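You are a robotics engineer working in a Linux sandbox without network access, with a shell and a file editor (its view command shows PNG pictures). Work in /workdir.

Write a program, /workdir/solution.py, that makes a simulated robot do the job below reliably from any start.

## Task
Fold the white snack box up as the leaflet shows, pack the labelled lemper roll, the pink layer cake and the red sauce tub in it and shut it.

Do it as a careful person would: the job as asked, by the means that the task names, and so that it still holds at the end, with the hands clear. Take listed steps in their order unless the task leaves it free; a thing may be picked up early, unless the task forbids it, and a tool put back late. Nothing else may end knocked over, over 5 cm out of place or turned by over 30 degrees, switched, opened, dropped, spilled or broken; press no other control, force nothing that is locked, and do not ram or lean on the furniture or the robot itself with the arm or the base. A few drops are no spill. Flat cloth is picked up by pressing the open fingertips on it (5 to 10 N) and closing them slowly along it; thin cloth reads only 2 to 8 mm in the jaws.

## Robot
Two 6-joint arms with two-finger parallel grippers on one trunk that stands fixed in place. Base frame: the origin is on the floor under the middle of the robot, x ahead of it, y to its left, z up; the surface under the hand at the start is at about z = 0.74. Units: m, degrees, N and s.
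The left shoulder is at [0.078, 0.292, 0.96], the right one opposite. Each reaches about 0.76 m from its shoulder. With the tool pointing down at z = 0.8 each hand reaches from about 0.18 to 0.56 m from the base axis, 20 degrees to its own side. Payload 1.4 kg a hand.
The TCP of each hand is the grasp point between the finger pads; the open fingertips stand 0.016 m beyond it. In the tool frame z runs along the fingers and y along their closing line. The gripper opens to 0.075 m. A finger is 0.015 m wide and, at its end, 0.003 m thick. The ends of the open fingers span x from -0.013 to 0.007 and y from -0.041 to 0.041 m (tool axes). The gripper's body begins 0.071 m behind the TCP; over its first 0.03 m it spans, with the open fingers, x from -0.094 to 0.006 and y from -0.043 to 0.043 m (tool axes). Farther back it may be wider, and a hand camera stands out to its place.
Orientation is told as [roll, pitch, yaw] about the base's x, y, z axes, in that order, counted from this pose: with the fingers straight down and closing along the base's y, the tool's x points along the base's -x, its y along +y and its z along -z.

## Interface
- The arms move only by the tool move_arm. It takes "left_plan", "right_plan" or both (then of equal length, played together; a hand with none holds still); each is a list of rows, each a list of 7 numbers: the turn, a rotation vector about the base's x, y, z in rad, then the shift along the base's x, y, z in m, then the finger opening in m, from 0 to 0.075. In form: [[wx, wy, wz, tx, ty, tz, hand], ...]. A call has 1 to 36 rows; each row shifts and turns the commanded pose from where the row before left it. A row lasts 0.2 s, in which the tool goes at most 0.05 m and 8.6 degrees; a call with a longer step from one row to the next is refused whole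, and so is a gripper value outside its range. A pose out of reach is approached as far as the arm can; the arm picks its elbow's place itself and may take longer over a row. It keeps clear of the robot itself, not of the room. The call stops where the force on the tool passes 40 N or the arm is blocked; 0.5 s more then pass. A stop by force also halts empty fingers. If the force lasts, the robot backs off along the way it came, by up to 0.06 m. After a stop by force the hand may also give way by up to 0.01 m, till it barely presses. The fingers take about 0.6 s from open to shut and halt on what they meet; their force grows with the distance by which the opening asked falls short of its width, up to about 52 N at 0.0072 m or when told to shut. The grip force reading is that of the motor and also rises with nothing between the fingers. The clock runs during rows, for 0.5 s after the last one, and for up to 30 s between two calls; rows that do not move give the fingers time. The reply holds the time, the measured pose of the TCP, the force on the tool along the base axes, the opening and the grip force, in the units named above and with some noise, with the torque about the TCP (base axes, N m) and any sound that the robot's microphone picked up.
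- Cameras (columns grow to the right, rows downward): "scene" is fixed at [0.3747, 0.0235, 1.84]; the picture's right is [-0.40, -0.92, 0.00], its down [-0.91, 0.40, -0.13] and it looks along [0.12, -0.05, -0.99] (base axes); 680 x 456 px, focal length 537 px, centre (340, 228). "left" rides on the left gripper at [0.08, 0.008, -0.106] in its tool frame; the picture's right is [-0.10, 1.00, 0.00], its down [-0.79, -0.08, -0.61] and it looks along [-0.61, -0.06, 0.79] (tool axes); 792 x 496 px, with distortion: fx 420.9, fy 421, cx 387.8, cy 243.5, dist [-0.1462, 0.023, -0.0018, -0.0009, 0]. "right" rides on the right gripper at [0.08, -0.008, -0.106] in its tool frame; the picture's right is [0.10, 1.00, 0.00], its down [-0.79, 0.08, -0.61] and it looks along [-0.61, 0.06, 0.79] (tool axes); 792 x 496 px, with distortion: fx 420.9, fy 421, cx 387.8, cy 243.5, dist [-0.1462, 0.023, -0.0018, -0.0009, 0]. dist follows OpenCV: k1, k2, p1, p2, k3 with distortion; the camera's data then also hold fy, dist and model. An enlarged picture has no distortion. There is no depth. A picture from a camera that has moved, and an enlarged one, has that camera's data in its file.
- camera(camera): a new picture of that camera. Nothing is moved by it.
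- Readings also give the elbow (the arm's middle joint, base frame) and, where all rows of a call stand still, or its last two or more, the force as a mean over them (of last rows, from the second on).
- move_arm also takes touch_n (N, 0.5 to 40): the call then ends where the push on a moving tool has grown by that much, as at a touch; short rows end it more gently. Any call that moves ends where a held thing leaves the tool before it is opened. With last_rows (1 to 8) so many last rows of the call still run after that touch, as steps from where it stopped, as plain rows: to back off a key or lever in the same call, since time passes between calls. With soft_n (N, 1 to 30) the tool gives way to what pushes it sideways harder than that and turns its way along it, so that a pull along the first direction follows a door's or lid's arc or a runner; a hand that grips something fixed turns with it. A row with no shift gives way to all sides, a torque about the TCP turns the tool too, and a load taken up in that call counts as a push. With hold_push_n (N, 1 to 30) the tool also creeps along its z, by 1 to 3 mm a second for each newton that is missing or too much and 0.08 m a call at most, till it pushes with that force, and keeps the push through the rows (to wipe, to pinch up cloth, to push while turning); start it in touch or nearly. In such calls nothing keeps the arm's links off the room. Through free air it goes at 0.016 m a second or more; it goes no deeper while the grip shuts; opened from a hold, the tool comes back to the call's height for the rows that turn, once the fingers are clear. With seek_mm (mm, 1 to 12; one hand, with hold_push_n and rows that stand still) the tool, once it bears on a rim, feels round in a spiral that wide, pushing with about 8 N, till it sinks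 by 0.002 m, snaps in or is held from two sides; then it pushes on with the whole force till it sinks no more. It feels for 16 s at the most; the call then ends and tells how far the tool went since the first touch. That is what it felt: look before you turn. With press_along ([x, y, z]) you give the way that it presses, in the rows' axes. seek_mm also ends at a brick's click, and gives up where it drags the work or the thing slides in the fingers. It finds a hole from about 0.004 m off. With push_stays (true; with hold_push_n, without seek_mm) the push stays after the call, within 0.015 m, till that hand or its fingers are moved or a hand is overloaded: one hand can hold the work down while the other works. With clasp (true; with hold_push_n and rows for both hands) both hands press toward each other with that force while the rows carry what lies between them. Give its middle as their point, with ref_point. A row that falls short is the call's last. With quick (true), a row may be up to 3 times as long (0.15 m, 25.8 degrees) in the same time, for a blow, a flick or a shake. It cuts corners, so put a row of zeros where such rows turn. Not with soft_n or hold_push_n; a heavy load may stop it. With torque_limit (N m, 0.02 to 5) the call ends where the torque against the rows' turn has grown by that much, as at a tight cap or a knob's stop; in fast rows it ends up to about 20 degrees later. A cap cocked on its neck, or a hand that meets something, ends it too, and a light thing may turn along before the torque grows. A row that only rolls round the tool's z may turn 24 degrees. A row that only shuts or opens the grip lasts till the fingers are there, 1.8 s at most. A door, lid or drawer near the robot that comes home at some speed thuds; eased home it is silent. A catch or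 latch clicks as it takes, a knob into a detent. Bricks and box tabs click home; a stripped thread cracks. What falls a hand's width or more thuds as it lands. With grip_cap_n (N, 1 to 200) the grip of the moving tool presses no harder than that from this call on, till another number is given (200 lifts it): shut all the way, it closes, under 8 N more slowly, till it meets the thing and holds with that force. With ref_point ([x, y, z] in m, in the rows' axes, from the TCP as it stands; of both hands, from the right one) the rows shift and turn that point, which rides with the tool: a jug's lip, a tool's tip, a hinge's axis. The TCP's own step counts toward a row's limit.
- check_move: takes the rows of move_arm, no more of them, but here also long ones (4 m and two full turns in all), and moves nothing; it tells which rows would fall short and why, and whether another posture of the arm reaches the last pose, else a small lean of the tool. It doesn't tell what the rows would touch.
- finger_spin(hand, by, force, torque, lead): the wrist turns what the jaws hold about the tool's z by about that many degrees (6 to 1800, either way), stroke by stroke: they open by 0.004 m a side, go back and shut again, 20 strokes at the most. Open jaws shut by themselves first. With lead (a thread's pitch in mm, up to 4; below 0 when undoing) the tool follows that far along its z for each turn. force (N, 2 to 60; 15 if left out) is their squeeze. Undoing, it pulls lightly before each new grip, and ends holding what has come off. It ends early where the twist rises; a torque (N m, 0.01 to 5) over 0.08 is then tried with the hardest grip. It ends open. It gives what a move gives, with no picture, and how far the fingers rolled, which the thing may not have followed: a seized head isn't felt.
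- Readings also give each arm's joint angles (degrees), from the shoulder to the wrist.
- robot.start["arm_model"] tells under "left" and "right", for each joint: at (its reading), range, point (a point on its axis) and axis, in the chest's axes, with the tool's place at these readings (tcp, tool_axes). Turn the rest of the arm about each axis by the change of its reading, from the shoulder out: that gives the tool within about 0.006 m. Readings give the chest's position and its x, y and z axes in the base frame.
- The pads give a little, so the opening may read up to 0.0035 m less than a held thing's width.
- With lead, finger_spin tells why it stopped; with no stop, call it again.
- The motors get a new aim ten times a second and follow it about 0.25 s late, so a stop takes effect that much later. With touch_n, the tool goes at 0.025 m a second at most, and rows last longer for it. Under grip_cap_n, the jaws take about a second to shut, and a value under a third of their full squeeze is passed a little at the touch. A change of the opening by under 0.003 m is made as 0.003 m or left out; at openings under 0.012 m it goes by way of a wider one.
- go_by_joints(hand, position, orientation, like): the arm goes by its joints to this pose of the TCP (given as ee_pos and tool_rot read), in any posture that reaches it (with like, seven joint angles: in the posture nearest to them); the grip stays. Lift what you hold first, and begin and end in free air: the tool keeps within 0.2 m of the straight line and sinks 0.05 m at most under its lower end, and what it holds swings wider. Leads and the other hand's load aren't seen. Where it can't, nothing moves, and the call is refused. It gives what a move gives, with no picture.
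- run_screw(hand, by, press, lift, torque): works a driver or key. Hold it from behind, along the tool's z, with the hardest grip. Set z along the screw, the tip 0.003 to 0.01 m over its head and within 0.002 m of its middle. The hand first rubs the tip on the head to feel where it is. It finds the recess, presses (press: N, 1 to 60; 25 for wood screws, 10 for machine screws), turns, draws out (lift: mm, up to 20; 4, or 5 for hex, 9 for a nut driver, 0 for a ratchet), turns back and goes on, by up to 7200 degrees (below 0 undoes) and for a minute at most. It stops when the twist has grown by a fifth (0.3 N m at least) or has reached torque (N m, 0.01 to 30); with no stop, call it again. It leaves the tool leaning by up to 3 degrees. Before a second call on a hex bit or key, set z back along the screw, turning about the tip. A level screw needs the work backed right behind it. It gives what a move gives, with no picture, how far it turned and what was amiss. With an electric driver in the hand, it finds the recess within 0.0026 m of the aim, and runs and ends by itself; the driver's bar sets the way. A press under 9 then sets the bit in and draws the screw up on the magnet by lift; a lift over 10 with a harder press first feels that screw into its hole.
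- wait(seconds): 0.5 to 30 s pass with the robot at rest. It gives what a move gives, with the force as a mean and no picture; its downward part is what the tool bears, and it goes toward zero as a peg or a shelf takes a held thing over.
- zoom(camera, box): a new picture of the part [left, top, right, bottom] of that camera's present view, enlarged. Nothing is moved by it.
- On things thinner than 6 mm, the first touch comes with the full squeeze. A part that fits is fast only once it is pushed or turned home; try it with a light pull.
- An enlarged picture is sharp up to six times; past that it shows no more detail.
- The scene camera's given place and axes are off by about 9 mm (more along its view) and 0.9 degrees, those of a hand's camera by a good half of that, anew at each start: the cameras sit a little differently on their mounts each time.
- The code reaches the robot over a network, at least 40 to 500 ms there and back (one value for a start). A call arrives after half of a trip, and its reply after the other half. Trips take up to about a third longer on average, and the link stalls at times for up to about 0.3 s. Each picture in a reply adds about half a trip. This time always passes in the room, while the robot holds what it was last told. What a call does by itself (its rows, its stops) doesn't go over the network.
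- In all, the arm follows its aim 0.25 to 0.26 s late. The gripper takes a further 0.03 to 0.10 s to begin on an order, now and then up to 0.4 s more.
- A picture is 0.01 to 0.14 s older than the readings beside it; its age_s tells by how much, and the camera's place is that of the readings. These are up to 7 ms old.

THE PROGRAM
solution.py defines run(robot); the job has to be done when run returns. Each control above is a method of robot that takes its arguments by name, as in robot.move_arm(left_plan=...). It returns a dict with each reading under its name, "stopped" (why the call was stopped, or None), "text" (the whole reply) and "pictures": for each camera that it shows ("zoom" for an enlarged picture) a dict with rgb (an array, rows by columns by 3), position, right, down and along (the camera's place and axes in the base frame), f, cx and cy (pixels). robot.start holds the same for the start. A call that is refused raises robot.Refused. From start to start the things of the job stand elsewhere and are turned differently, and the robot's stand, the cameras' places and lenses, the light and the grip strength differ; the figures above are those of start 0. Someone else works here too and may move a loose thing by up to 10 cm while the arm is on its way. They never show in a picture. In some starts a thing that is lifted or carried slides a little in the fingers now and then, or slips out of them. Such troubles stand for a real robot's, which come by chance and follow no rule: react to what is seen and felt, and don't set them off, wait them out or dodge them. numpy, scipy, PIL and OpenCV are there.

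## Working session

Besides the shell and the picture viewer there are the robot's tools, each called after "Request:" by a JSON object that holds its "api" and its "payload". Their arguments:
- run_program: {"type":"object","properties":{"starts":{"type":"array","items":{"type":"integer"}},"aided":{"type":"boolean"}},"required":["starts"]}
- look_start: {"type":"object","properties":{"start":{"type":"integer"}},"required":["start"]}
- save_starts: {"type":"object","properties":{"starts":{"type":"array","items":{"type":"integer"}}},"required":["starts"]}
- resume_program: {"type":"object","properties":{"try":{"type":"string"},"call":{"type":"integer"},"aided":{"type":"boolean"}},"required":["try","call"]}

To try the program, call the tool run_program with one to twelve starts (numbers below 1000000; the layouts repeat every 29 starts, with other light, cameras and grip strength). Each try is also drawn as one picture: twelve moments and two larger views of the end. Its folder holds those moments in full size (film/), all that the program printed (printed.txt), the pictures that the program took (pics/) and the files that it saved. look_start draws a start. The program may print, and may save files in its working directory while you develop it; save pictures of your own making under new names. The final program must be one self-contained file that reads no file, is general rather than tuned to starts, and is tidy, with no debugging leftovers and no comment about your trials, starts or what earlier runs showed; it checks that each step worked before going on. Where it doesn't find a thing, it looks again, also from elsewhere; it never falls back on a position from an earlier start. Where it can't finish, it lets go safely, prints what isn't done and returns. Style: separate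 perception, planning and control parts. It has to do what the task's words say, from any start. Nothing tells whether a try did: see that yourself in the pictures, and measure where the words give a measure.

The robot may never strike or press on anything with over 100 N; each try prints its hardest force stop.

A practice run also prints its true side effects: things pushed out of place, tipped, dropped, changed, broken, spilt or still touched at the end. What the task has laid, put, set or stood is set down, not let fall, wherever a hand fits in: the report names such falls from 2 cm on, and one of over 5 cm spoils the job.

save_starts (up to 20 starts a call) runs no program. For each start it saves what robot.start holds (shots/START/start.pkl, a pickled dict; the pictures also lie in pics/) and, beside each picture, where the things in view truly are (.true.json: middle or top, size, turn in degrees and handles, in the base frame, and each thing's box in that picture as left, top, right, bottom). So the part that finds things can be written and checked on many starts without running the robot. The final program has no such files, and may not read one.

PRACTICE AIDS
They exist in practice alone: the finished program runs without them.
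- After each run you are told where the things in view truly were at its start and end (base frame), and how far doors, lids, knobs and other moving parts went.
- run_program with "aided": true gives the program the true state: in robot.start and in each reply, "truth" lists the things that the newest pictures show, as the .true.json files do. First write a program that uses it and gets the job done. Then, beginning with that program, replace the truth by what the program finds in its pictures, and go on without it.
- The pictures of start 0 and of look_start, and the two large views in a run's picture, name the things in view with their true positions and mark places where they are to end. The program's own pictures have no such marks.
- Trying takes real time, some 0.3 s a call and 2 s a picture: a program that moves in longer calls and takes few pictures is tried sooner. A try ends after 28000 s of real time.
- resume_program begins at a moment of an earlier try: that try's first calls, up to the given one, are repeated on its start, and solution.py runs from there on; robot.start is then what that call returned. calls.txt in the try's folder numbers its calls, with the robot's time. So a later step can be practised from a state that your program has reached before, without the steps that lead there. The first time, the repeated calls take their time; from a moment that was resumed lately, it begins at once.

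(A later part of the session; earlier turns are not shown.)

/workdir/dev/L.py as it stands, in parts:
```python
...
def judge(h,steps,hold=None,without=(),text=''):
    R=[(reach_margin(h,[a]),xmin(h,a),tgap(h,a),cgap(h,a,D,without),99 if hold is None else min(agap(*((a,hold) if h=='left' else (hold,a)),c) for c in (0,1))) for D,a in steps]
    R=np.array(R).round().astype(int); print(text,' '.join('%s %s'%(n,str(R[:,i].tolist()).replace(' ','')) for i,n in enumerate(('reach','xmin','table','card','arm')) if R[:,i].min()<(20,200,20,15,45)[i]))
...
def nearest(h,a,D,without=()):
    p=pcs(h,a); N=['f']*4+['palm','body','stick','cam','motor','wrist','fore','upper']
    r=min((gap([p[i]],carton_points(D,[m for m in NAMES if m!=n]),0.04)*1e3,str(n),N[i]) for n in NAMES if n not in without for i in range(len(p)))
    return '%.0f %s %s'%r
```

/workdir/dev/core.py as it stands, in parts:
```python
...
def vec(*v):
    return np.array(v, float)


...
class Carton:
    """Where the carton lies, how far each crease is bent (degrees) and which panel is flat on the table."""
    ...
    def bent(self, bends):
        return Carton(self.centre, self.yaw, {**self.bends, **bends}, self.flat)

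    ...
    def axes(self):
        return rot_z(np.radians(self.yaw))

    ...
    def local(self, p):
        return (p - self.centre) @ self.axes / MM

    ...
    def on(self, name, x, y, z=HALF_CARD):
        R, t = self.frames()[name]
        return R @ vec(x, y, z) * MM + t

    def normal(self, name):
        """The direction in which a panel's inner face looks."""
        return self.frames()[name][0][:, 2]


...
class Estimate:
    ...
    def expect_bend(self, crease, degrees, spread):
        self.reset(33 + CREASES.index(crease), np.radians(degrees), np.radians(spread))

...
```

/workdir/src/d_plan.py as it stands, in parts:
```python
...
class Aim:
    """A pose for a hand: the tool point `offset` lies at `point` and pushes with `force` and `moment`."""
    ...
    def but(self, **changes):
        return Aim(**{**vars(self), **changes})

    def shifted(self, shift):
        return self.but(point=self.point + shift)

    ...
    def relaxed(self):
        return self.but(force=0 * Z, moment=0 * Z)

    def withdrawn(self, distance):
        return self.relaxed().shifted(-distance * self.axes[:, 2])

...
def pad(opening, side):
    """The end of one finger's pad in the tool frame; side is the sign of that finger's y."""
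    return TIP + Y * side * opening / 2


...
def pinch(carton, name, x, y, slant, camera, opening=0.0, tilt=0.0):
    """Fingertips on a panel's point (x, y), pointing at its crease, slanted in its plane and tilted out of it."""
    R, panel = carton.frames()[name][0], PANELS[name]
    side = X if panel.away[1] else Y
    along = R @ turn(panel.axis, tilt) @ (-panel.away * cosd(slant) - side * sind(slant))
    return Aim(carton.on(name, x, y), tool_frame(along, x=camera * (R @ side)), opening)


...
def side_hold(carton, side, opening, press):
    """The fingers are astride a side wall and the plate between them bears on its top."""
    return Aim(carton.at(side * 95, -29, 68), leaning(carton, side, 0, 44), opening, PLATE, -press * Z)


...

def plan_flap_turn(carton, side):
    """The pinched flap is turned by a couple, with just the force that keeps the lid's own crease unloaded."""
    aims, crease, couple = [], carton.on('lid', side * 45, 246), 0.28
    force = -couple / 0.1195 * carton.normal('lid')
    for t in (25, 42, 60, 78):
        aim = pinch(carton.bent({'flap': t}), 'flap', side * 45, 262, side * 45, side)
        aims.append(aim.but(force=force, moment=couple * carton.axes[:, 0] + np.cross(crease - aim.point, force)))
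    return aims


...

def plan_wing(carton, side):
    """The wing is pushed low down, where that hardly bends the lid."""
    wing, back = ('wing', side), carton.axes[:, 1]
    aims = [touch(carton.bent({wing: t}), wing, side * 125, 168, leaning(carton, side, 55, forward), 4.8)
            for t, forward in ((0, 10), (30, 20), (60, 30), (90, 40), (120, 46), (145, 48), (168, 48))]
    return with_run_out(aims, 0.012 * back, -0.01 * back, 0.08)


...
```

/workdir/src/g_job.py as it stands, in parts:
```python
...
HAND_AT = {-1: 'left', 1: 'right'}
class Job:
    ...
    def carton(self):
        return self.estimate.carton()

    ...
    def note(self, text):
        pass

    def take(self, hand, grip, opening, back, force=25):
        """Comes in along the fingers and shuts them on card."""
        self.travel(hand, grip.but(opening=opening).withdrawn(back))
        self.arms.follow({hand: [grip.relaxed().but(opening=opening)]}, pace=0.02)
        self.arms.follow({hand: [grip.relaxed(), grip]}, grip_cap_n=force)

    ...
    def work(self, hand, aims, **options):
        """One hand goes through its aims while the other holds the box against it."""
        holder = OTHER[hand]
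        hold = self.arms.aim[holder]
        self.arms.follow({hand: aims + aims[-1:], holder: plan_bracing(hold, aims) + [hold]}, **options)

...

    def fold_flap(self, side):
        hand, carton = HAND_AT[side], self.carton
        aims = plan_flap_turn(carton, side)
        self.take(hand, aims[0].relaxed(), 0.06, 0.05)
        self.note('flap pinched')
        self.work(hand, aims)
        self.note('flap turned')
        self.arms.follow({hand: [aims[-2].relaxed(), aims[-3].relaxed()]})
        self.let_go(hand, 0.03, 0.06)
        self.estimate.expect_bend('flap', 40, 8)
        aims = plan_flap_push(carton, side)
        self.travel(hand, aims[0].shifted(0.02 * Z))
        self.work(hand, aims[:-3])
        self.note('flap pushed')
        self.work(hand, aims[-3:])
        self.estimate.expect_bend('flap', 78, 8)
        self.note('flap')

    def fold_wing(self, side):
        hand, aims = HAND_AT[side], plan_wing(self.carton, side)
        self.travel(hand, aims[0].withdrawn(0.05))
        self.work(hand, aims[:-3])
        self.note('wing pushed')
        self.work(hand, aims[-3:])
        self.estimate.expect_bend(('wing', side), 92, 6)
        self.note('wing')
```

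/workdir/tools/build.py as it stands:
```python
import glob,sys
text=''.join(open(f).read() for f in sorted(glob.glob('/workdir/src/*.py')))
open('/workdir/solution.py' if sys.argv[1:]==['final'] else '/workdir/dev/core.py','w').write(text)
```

Request:
{"api": "resume_program", "payload": {"try": "runs/055_start28", "call": 134, "aided": true}}

```text
start 28: the program crashed; ended at 391 s after 24 calls; force stops 0; side effects: none; picture: runs/056_start28/film.png
truly, at the start (base frame, m): white snack box middle [0.458, -0.008, 0.741], turned 179.0 degrees; labelled lemper roll middle [0.538, 0.311, 0.757], turned -80.0 degrees; white snack box inside top [0.458, -0.012, 0.743], turned 179.0 degrees; pink layer cake middle [0.326, 0.187, 0.751], turned 53.0 degrees; red sauce tub middle [0.518, -0.384, 0.753], turned -85.0 degrees; white snack box right lid wing middle [0.343, -0.192, 0.741], turned to 0.0 degrees (shut 90.0, open 0.0); white snack box right back ear middle [0.334, -0.097, 0.741], turned to 0.0 degrees (shut 90.0, open 0.0); white snack box lid middle [0.454, -0.194, 0.741], turned to -0.0 degrees (shut 90.0, open 0.0); white snack box back wall middle [0.456, -0.102, 0.741], turned to -0.0 degrees (shut 90.0, open 0.0); white snack box tuck flap middle [0.452, -0.283, 0.741], turned to -0.0 degrees (shut 90.0, open 0.0); white snack box right front ear middle [0.338, 0.088, 0.741], turned to -0.0 degrees (shut 90.0, open 0.0); white snack box right outer wall middle [0.327, -0.005, 0.741], turned to 0.0 degrees (shut 90.0, open 0.0); white snack box right wall top middle [0.292, -0.004, 0.741], turned to 0.0 degrees (shut 90.0, open 0.0); white snack box right inner wall middle [0.256, -0.003, 0.741], turned to 0.0 degrees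 (shut 90.0, open 0.0); white snack box left lid wing middle [0.565, -0.197, 0.741], turned to 0.0 degrees (shut 90.0, open 0.0); white snack box front wall middle [0.461, 0.086, 0.741], turned to 0.0 degrees (shut 90.0, open 0.0)
truly, at the end (base frame, m): white snack box middle [0.453, -0.008, 0.741], turned -93.0 degrees; labelled lemper roll middle [0.538, 0.311, 0.757], turned -80.0 degrees; white snack box inside top [0.457, -0.008, 0.743], turned -93.0 degrees; pink layer cake middle [0.327, 0.188, 0.751], turned 55.0 degrees; red sauce tub middle [0.518, -0.384, 0.753], turned -85.0 degrees; white snack box left lid wing middle [0.498, 0.075, 0.868], turned to 95.2 degrees (shut 90.0, open 0.0); white snack box right wall top middle [0.449, -0.103, 0.807], turned to 87.9 degrees (shut 90.0, open 0.0); white snack box left wall top middle [0.457, 0.087, 0.806], turned to 90.6 degrees (shut 90.0, open 0.0); white snack box right outer wall middle [0.448, -0.106, 0.774], turned to 89.6 degrees (shut 90.0, open 0.0); white snack box right lid wing middle [0.49, -0.094, 0.868], turned to 94.7 degrees (shut 90.0, open 0.0); white snack box front wall middle [0.391, -0.005, 0.774], turned to 88.9 degrees (shut 90.0, open 0.0); white snack box left outer wall middle [0.457, 0.091, 0.774], turned to 89.6 degrees (shut 90.0, open 0.0); white snack box left inner wall middle [0.457, 0.084, 0.774], turned to 88.8 degrees (shut 90.0, open 0.0); white snack box left front ear middle [0.423, 0.089, 0.773], turned to 89.5 degrees (shut 90.0, open 0.0); white snack box left back ear middle [0.492, 0.086, 0.773], turned to 89.5 degrees (shut 90.0, open 0.0); white snack box lid middle [0.518, -0.011, 0.866], turned to -1.4 degrees (shut 90.0, open 0.0)
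truly, parts that move: white snack box right lid wing turns from 90 (shut) to 0 (open) degrees: 0 at the start, 0 to 169.1 on the way, 94.7 at the end; white snack box right back ear turns from 90 (shut) to 0 (open) degrees: 0 at the start, 0 to 0 on the way, 0 at the end; white snack box lid turns from 90 (shut) to 0 (open) degrees: -0 at the start, -8.4 to 10 on the way, -1.4 at the end; white snack box back wall turns from 90 (shut) to 0 (open) degrees: -0 at the start, -0 to 91.2 on the way, 86.8 at the end; white snack box tuck flap turns from 90 (shut) to 0 (open) degrees: -0 at the start, -0 to 76.1 on the way, 28.9 at the end; white snack box right front ear turns from 90 (shut) to 0 (open) degrees: -0 at the start, -0 to 89.6 on the way, 89.5 at the end; white snack box right outer wall turns from 90 (shut) to 0 (open) degrees: 0 at the start, 0 to 90 on the way, 89.6 at the end; white snack box right wall top turns from 90 (shut) to 0 (open) degrees: 0 at the start, 0 to 88.6 on the way, 87.9 at the end
#137 flap pinched l(-94,-37,67)F(-0,2,-14)o9 r(45,55,199)F(-0,1,-1)o2 box d(5,6,-1) | front=89.2 back=89.7 lid=3.1 flap=18.8 fe+=89.5 be+=89.5? o+=89.6 r+=87.9 i+=91.4? w+=1.4 fe-=89.8 be-=89.8? o-=90.2 r-=90.3 i-=90.2 w-=1.3
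#138 flap turned l(-93,-35,67)F(-0,2,-14)o9 r(47,53,189)F(1,0,2)o2 box d(5,7,-1) | lid=0.7 flap=76.1
#142 flap pushed l(-93,-35,67)F(-0,2,-13)o9 r(60,65,147)F(0,-2,-2)o0 box d(5,5,-2) | back=91.2 lid=10.0 flap=20.8 w+=3.7
#143 flap l(-90,-36,67)F(-1,2,-13)o10 r(95,14,207)F(1,-1,1)o0 box d(9,-4,-7) | lid=-0.1 flap=28.7 w+=1.3 o-=89.6
#145 wing pushed l(-93,-34,67)F(-0,2,-13)o9 r(56,67,123)F(-2,3,-1)o0 box d(5,5,-3) | back=86.5 lid=-7.0 w+=169.1 r-=91.4 i-=89.1
#146 wing l(-93,-34,67)F(-0,2,-13)o9 r(106,0,145)F(2,-2,1)o0 box d(4,6,-3) | back=88.8 lid=-1.5 w+=94.7
   est [454.8  -4.2] -91.7 box [452  -8 742] yaw -93.0 tilt 0 | front=88.0 back=89.1 lid=-0.8 flap=73.7 fe+=90.0 be+=90.0 o+=90.0 r+=90.0 i+=90.0 w+=95.8 fe-=90.0 be-=90.0 o-=90.1 r-=89.9 i-=89.8 w-=1.6
MARK wing1 148
#154 wing pushed l(-55,66,123)F(2,3,-1)o0 r(46,-62,34)F(-0,0,-10)o2 box d(4,-2,-1) | front=88.3 back=86.8 lid=-8.4 r-=90.6 w-=172.0
#155 wing l(-105,-2,146)F(-2,-1,1)o0 r(45,-63,34)F(-0,0,-10)o2 box d(4,-2,-1) | w-=95.2
   est [453.  -5.] -92.1 box [453  -8 741] yaw -93.0 tilt 0 | front=88.0 back=89.2 lid=-2.3 flap=71.9 fe+=90.0 be+=90.0 o+=90.0 r+=90.0 i+=90.0 w+=96.5 fe-=90.0 be-=90.0 o-=90.1 r-=89.7 i-=89.7 w-=94.1
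MARK wings 158
Traceback (most recent call last):
  File "solution.py", line 10, in run
    L.cheat(); C=J.carton; assert C.bends['flap']>65 or not L.spy.seen; J.travel('right',fork(C,1,C.bends['lid']).relaxed().shifted(0.02*Z))
                                  ^^^^^^^^^^^^^^^^^^^^^^^^^^^^^^^^^^^^
AssertionError
```

```bash
cd /workdir && python3 - <<'EOF'
p='/workdir/src/d_plan.py'; s=open(p).read()
a=s.index('def plan_flap_turn'); b=s.index('def plan_wing')
s=s[:a]+'''def plan_flap(carton, side):
    """The pinched flap is turned by a couple that leaves the lid's own crease unloaded; then the upper finger goes on."""
    aims, crease, couple = [], carton.on('lid', side * 45, 246), 0.28
    force = -couple / 0.1195 * carton.normal('lid')
    for t in (25, 42, 60, 78):
        aim = pinch(carton.bent({'flap': t}), 'flap', side * 45, 281, side * 45, side)
        aims.append(aim.but(force=force, moment=couple * carton.axes[:, 0] + np.cross(crease - aim.point, force)))
    for t, opening, back, down in ((80, 0.012, 1.6, 4), (84, 0.05, 1.6, 5.5), (102, 0.05, 2.4, 7.5), (120, 0.05, 3.4, 7.4),
                                   (138, 0.05, 4.4, 7.0)):
        upper = pad(opening, np.sign(aim.axes[2, 1]))
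        aims.append(Aim(carton.bent({'flap': t}).on('flap', side * 45, 283, 0), aim.axes, opening, upper,
                        carton.axes @ vec(0, back, -down)))
    return aims


'''+s[b:]
open(p,'w').write(s)
p='/workdir/src/g_job.py'; s=open(p).read()
a=s.index('    def fold_flap'); b=s.index('    def fold_wing')
s=s[:a]+'''    def fold_flap(self, side):
        hand, aims = HAND_AT[side], plan_flap(self.carton, side)
        self.take(hand, aims[0].relaxed(), 0.06, 0.04)
        self.work(hand, aims[:6])
        self.note('flap turned')
        self.work(hand, aims[6:])
        self.note('flap pushed')
        self.work(hand, [aims[-3].relaxed(), aims[-3].relaxed().shifted(0.012 * Z).withdrawn(0.06)])
        self.estimate.expect_bend('flap', 75, 8)
        self.note('flap')

'''+s[b:]
open(p,'w').write(s)
EOF
cat > /tmp/t.py <<'EOF'
import sys; sys.path.insert(0,'/workdir/dev')
from L import *
C=Carton((0.445,0),270).bent({'front':88,'back':88,**{(e,s):90 for e in('front ear','back ear','outer','rim','inner') for s in(1,-1)}})
H=side_hold(C,-1,0,12)
A=plan_flap(C,1); T=(25,42,60,78,80,84,102,120,138); judge('right',[(C.bent({'flap':t}),a) for t,a in zip(T,A)]+[(C,A[0].withdrawn(0.04).but(opening=0.06))],H,('flap',),'push'); print([C.local(a.point).round().tolist() for a in A],nearest('right',A[-1],C.bent({'flap':138}),('flap',)))
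EOF
python3 /tmp/t.py; python3 tools/dry.py
```

```text
push reach [51,48,42,21,21,15,12,9,8,50]
[[45.0, 54.0, 218.0], [45.0, 45.0, 213.0], [45.0, 38.0, 204.0], [45.0, 34.0, 194.0], [45.0, 32.0, 195.0], [45.0, 32.0, 193.0], [45.0, 31.0, 181.0], [45.0, 35.0, 170.0], [45.0, 41.0, 160.0]] 19 lid f
dry ok 32 calls 360 rows
```

```bash
cd /workdir; ls; ls src dev tools; wc -l src/*.py; cat solution.py
```

```text
dev
marks
pics
runs
shots
solution.py
src
start0
tools
view
dev:
H.py
L.py
__pycache__
core.py
fit0.py
kin.py
lib.py

src:
a_math.py
b_model.py
c_vision.py
d_plan.py
e_control.py
f_senses.py
g_job.py

tools:
build.py
calib.py
calib2.py
dry.py
fingers.py
lag.py
montage.py
rect.py
t_start.py
  145 src/a_math.py
  162 src/b_model.py
  372 src/c_vision.py
  319 src/d_plan.py
  125 src/e_control.py
   48 src/f_senses.py
  136 src/g_job.py
 1307 total
import sys; sys.path.insert(0,'/workdir/dev')
from H import *
def run(robot):
    L=Lab(robot,'formed'); A,E,I,J=L.A,L.E,L.I,L.J
    def look():
        E.doubt_place(0.006,2); f=I.refine(I.close_up(carton_points(J.carton)),least=0.4); L.report(); I.view('scene')
    J.fold_flap(1); J.fold_wing(1); look(); L.mark('wing1')
    J.take('right',wall_hold(J.carton,1,45).but(force=-10*Z),0.02,0.06); J.let_go('left',0.03,0.09); J.fold_wing(-1)
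    J.let_go('right',0.02,0.07); E.doubt_bends(['lid','flap',('wing',1),('wing',-1)],5); look(); L.mark('wings')
    L.cheat(); C=J.carton; assert C.bends['flap']>65 or not L.spy.seen; J.travel('right',fork(C,1,C.bends['lid']).relaxed().shifted(0.02*Z))
    for t in (C.bends['lid'],12,25,42,58):
        A.follow({'right':[fork(C,1,t)]}); J.note('fork %d'%t)
    I.view('scene'); L.mark('forked')
    D=C.bent({'lid':58}); g=[flap_guide(D.bent({'flap':f}),-1,F) for f,F in ((60,0),(85,1),(112,2.5))]
    J.travel('left',g[0].withdrawn(0.03)); A.follow({'left':g}); J.note('guided')
    A.follow({'right':[fork(C,1,66),fork(C,1,73)]}); J.note('in'); I.view('scene')
    A.follow({'left':[g[-1].withdrawn(0.05)]}); J.note('guide off')
    a=fork(C,1,90).shifted(0.015*C.axes[:,1]+0.003*Z)
    A.follow({'right':[fork(C,1,80),a]}); J.note('shut')
    for f in (6,12,20):
        A.follow({'right':[a.but(force=-f*Z)]}); J.note('press')
    A.follow({'right':[a.relaxed(),a.relaxed().shifted(0.07*Z)]}); J.wait(5); I.view('scene'); J.note('off'); L.report()
```

```bash
cd /workdir; cat src/a_math.py src/b_model.py
```

```text
import re

import numpy as np
import cv2
from scipy.spatial import ConvexHull
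from scipy.spatial.transform import Rotation

# ----------------------------------------------------------------------------
# Geometry
# ----------------------------------------------------------------------------
MM = 0.001
X, Y, Z = np.eye(3)
HANDS = ('left', 'right')
SIDE = {'left': 1.0, 'right': -1.0}
OTHER = {'left': 'right', 'right': 'left'}
TOOL_DOWN = np.diag([-1.0, 1.0, -1.0])


def vec(*v):
    return np.array(v, float)


def unit(v):
    v = np.asarray(v, float)
    return v / np.linalg.norm(v)


def sind(a):
    return np.sin(np.radians(a))


def cosd(a):
    return np.cos(np.radians(a))


def wrap(a, period=360.0):
    return (a + period / 2) % period - period / 2


def exp_rot(w):
    return cv2.Rodrigues(np.asarray(w, float))[0]


def log_rot(R):
    return Rotation.from_matrix(R).as_rotvec()


def turn(axis, degrees):
    return exp_rot(np.asarray(axis, float) * np.radians(degrees))


def rot_x(t):
    c, s = np.cos(t), np.sin(t)
    return np.array([[1.0, 0, 0], [0, c, -s], [0, s, c]])


def rot_y(t):
    c, s = np.cos(t), np.sin(t)
    return np.array([[c, 0, s], [0, 1.0, 0], [-s, 0, c]])


def rot_z(t):
    c, s = np.cos(t), np.sin(t)
    return np.array([[c, -s, 0], [s, c, 0], [0, 0, 1.0]])


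def from_rpy(rpy):
    return Rotation.from_euler('xyz', rpy, degrees=True).as_matrix() @ TOOL_DOWN


def to_rpy(R):
    return Rotation.from_matrix(R @ TOOL_DOWN).as_euler('xyz', degrees=True)


def tool_frame(z, x=None, y=None):
    """Tool axes with the fingers along z and the x or y axis as near as may be to the one given."""
    z = unit(z)
    if x is not None:
        x = unit(x - z * np.dot(x, z))
        return np.column_stack([x, np.cross(z, x), z])
    y = unit(y - z * np.dot(y, z))
    return np.column_stack([np.cross(y, z), y, z])


# ----------------------------------------------------------------------------
# The arms: yaw, shoulder, elbow, wrist pitch, wrist yaw, roll
# ----------------------------------------------------------------------------
UPPER_ARM, FOREARM, FOREARM_BEND, WRIST = 0.264, 0.25224, np.radians(13.76), 0.074
WRIST_TO_TCP = vec(0.0443, 0.0, 0.166)
JOINT_RANGE = np.radians([[-148, 173], [-88, 118], [22, 175], [-88, 88], [2, 178], [-118, 118]])
JOINT_STIFFNESS = vec(80, 80, 80, 10, 10, 10)


def arm_links(hand, q):
    """TCP, tool axes, and a point on and the direction of each joint's axis."""
    s = SIDE[hand]
    p0 = vec(0.06, 0.3 * s, 0.96)
    R1 = rot_z(-s * q[0])
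    p1 = p0 + 0.02 * R1[:, 0]
    p2 = p1 + UPPER_ARM * (R1 @ rot_y(q[1]))[:, 2]
    p3 = p2 + FOREARM * (R1 @ rot_y(q[1] + q[2] - FOREARM_BEND))[:, 2]
    R4 = R1 @ rot_y(q[1] + q[2] + q[3])
    p4 = p3 + WRIST * R4[:, 2]
    R5 = R4 @ rot_x(-s * (q[4] - np.pi / 2))
    R = R5 @ rot_z(-s * q[5])
    axes = np.array([-s * Z, R1[:, 1], R1[:, 1], R1[:, 1], -s * R4[:, 0], -s * R5[:, 2]])
    return p4 + R @ WRIST_TO_TCP, R, np.array([p0, p1, p2, p3, p4, p4]), axes


def forward(hand, q):
    return arm_links(hand, q)[:2]


def jacobian(hand, q):
    p, _, points, axes = arm_links(hand, q)
    return np.vstack([np.cross(axes, p - points).T, axes.T])


def inverse(hand, p, R):
    s = SIDE[hand]
    w = p - R @ WRIST_TO_TCP - vec(0.06, 0.3 * s, 0.96)
    yaw = np.arctan2(w[1], w[0])
    M = rot_z(-yaw) @ R
    swing = -np.arcsin(np.clip(M[1, 2], -1, 1))
    pitch = np.arctan2(M[0, 2], M[2, 2])
    if pitch < -1.0:
        pitch += 2 * np.pi
    N = rot_x(-swing) @ rot_y(-pitch) @ M
    out = np.hypot(w[0], w[1]) - 0.02 - WRIST * np.sin(pitch)
    up = w[2] - WRIST * np.cos(pitch)
    c = (out ** 2 + up ** 2 - UPPER_ARM ** 2 - FOREARM ** 2) / (2 * UPPER_ARM * FOREARM)
    if abs(c) > 1:
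        return None
    bend = np.arccos(c)
    shoulder = np.arctan2(out, up) - np.arctan2(FOREARM * np.sin(bend), UPPER_ARM + FOREARM * c)
    elbow = bend + FOREARM_BEND
    return vec(-s * yaw, shoulder, elbow, pitch - shoulder - elbow, np.pi / 2 - s * swing,
               -s * np.arctan2(N[1, 0], N[0, 0]))


def joint_margin(q):
    """Degrees left to the nearest joint limit; below zero out of reach."""
    if q is None:
        return -99.0
    return np.degrees(min((q - JOINT_RANGE[:, 0]).min(), (JOINT_RANGE[:, 1] - q).min()))


# ----------------------------------------------------------------------------
# The carton. Its frame: x to the right wall, y to the lid, z up from the table; lengths in mm.
# ----------------------------------------------------------------------------
TABLE = 0.74
HALF_CARD = 1.5


class Panel:
    """One face of the blank: its crease (a point and the direction away from it) and its cut edges."""

    def __init__(self, parent, crease, away, *cuts):
        self.parent = parent
        self.crease = vec(*crease, HALF_CARD)
        self.away = vec(*away, 0)
        self.axis = np.cross(self.away, Z)
        self.cuts = [np.array(c, float) for c in cuts]
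        corners = np.vstack(self.cuts).astype(np.float32)
        self.hull = cv2.convexHull(corners, clockwise=False)[:, 0].astype(float)

    def mirrored(self, sx, sy, parent):
        flip = vec(sx, sy)
        cuts = [(c * flip)[::int(sx * sy)] for c in self.cuts]
        return Panel(parent, self.crease[:2] * flip, self.away[:2] * flip, *cuts)


def arc(cx, cy, r, a0, a1, n):
    return [(cx + r * cosd(a), cy + r * sind(a)) for a in np.linspace(a0, a1, n)]


def carton_panels():
    """All panels, parents first. Cut edges run with the card on their left."""
    slots = [[(x - 2.6, y - 13.1), (x - 2.6, y + 13.1), (x + 2.6, y + 13.1), (x + 2.6, y - 13.1), (x - 2.6, y - 13.1)]
             for x in (-91.3, 91.3) for y in (-32.2, 32.2)]
    corners = [[(98.2 * sx, 61.5 * sy)] for sx in (-1, 1) for sy in (-1, 1)]
    P = {'base': Panel(None, (0, 0), (0, 1), *slots, *corners)}
    P['front'] = Panel('base', (0, -61.5), (0, -1), [(-95, -126), (-11, -126)], arc(0, -126, 11, 180, 0, 7),
                       [(11, -126), (95, -126)], [(95, -61.5)], [(-95, -61.5)])
    P['back'] = Panel('base', (0, 61.5), (0, 1), [(95, 126.5), (87, 126.5)], [(-87, 126.5), (-95, 126.5)],
                      [(95, 61.5)], [(-95, 61.5)])
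    P['lid'] = Panel('back', (0, 126.5), (0, 1), [(87, 126.5)], [(-87, 126.5)], [(87, 239.4), (87, 246), (82, 246)],
                     [(-82, 246), (-87, 246), (-87, 239.4)])
    P['flap'] = Panel('lid', (0, 246), (0, 1), [(82, 246)] + arc(60, 282.5, 22, 0, 90, 5)
                      + arc(-60, 282.5, 22, 90, 180, 5) + [(-82, 246)])
    ear = Panel(None, (95, 0), (1, 0), [(95, 64.8), (147.8, 64.8), (151.7, 68.8), (151.7, 108.3), (127, 122), (95, 124)])
    outer = Panel(None, (98.2, 0), (1, 0), [(98.2, -62.9), (163.3, -62.9), (163.3, -58.6)],
                  [(163.3, 58.6), (163.3, 62.9), (98.2, 62.9)])
    rim = Panel(None, (163.3, 0), (1, 0), [(163.3, -58.6), (170, -58.6)], [(170, 58.6), (163.3, 58.6)])
    tab = [(232, 20.3), (235, 22.3), (235, 42.3), (232, 44.5)]
    inner = Panel(None, (170, 0), (1, 0), [(170, -58.6), (232, -55.7)] + [(x, -y) for x, y in tab[::-1]] + tab
                  + [(232, 55.7), (170, 58.6)])
    wing = Panel(None, (87, 0), (1, 0), [(87, 129.2), (95.3, 130.6), (104.7, 134.6), (114.3, 141.6), (124, 151.7),
                                         (133, 163.2), (142.3, 179.6), (142.3, 219.4), (87, 239.4)])
    for s in (1, -1):
        P['front ear', s] = ear.mirrored(s, -1, 'front')
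        P['back ear', s] = ear.mirrored(s, 1, 'back')
        P['outer', s] = outer.mirrored(s, 1, 'base')
        P['rim', s] = rim.mirrored(s, 1, ('outer', s))
        P['inner', s] = inner.mirrored(s, 1, ('rim', s))
        P['wing', s] = wing.mirrored(s, 1, 'lid')
    return P


PANELS = carton_panels()
NAMES = list(PANELS)
CREASES = NAMES[1:]


def creases_above(name):
    return [] if name == 'base' else creases_above(PANELS[name].parent) + [name]


MOVED_BY = np.array([[c in creases_above(n) for c in CREASES] for n in NAMES], float)


class Carton:
    """Where the carton lies, how far each crease is bent (degrees) and which panel is flat on the table."""

    def __init__(self, centre, yaw, bends=None, flat='base'):
        self.centre = vec(centre[0], centre[1], TABLE)
        self.yaw, self.flat = yaw, flat
        self.bends = dict.fromkeys(CREASES, 0.0) if bends is None else dict(bends)

    def bent(self, bends):
        return Carton(self.centre, self.yaw, {**self.bends, **bends}, self.flat)

    def lying_on(self, flat):
        return Carton(self.centre, self.yaw, self.bends, flat)

    @property
    def axes(self):
        return rot_z(np.radians(self.yaw))

    def at(self, x, y, z=0.0):
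        return self.centre + self.axes @ vec(x, y, z) * MM

    def local(self, p):
        return (p - self.centre) @ self.axes / MM

    def frames(self):
        """For each panel (R, t): its point p of the flat blank (mm) is at R p MM + t."""
        F = {'base': (self.axes, self.centre)}
        for name in CREASES:
            panel = PANELS[name]
            R, t = F[panel.parent]
            fold = turn(panel.axis, self.bends[name])
            F[name] = (R @ fold, t + R @ (panel.crease - fold @ panel.crease) * MM)
        tip, origin = self.axes @ F[self.flat][0].T, F[self.flat][1]
        return {name: (tip @ R, self.centre + tip @ (t - origin)) for name, (R, t) in F.items()}

    def on(self, name, x, y, z=HALF_CARD):
        R, t = self.frames()[name]
        return R @ vec(x, y, z) * MM + t

    def normal(self, name):
        """The direction in which a panel's inner face looks."""
        return self.frames()[name][0][:, 2]


# ----------------------------------------------------------------------------
# The robot's shape, as convex pieces given by their corners
# ----------------------------------------------------------------------------
def cuboid(xs, ys, zs):
    return np.array([(x, y, z) for x in xs for y in ys for z in zs], float)


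def rod(a, b, radius):
    axis = unit(b - a)
    u = unit(np.cross(axis, X if abs(axis[0]) < 0.7 else Y))
    ring = np.array([cosd(t) * u + sind(t) * np.cross(axis, u) for t in range(0, 360, 45)]) * radius
    return np.vstack([a + ring, b + ring])


FINGER = [np.array([(5, 0, 16), (-8, 0, 15), (6, 3, 15), (-8, 3, 15), (11, 0, -58), (11, 22, -58), (-59, 0, -58), (-59, 16, -58)], float),
          np.array([(11, 0, -58), (11, 22, -58), (-59, 0, -58), (-59, 16, -58), (12, 0, -72), (12, 23, -72), (-90, 0, -72), (-90, 16, -72)], float)]
PALM = [cuboid((-94, 6), (-50, 50), (-95, -71)), rod(vec(-44, 0, -90), vec(-44, 0, -140), 34)]
CAMERA_MOUNT = [rod(vec(-20, 0, -125), vec(85, 0, -118), 7), cuboid((72, 106), (-24, 24), (-136, -102))]


def gripper_pieces(opening):
    """The gripper's pieces in the tool frame (m): fingers, palm, camera."""
    fingers = [(piece + vec(0, opening / MM / 2, 0)) * vec(1, s, 1) for piece in FINGER for s in (1, -1)]
    return [piece * MM for piece in fingers + PALM + CAMERA_MOUNT]


def slider_piece(opening, hand):
    """The plate that carries one finger and reaches across the hand camera's view."""
    ends = (vec(-38, 24) + opening / MM / 2) * SIDE[hand]
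    return cuboid((-20, 12), ends, (-80, -66)) * MM


def arm_pieces(hand, q):
    """Wrist motor, wrist, forearm and upper arm in the base frame."""
    _, _, joints, axes = arm_links(hand, q)
    motor = rod(joints[4] - 0.035 * SIDE[hand] * axes[4], joints[4] + 0.098 * SIDE[hand] * axes[4], 0.036)
    return [motor] + [rod(joints[i], joints[i + 1], 0.048) for i in (3, 2, 1)]


def robot_pieces(hand, q, opening):
    p, R = forward(hand, q)
    return [piece @ R.T + p for piece in gripper_pieces(opening)] + arm_pieces(hand, q)
```

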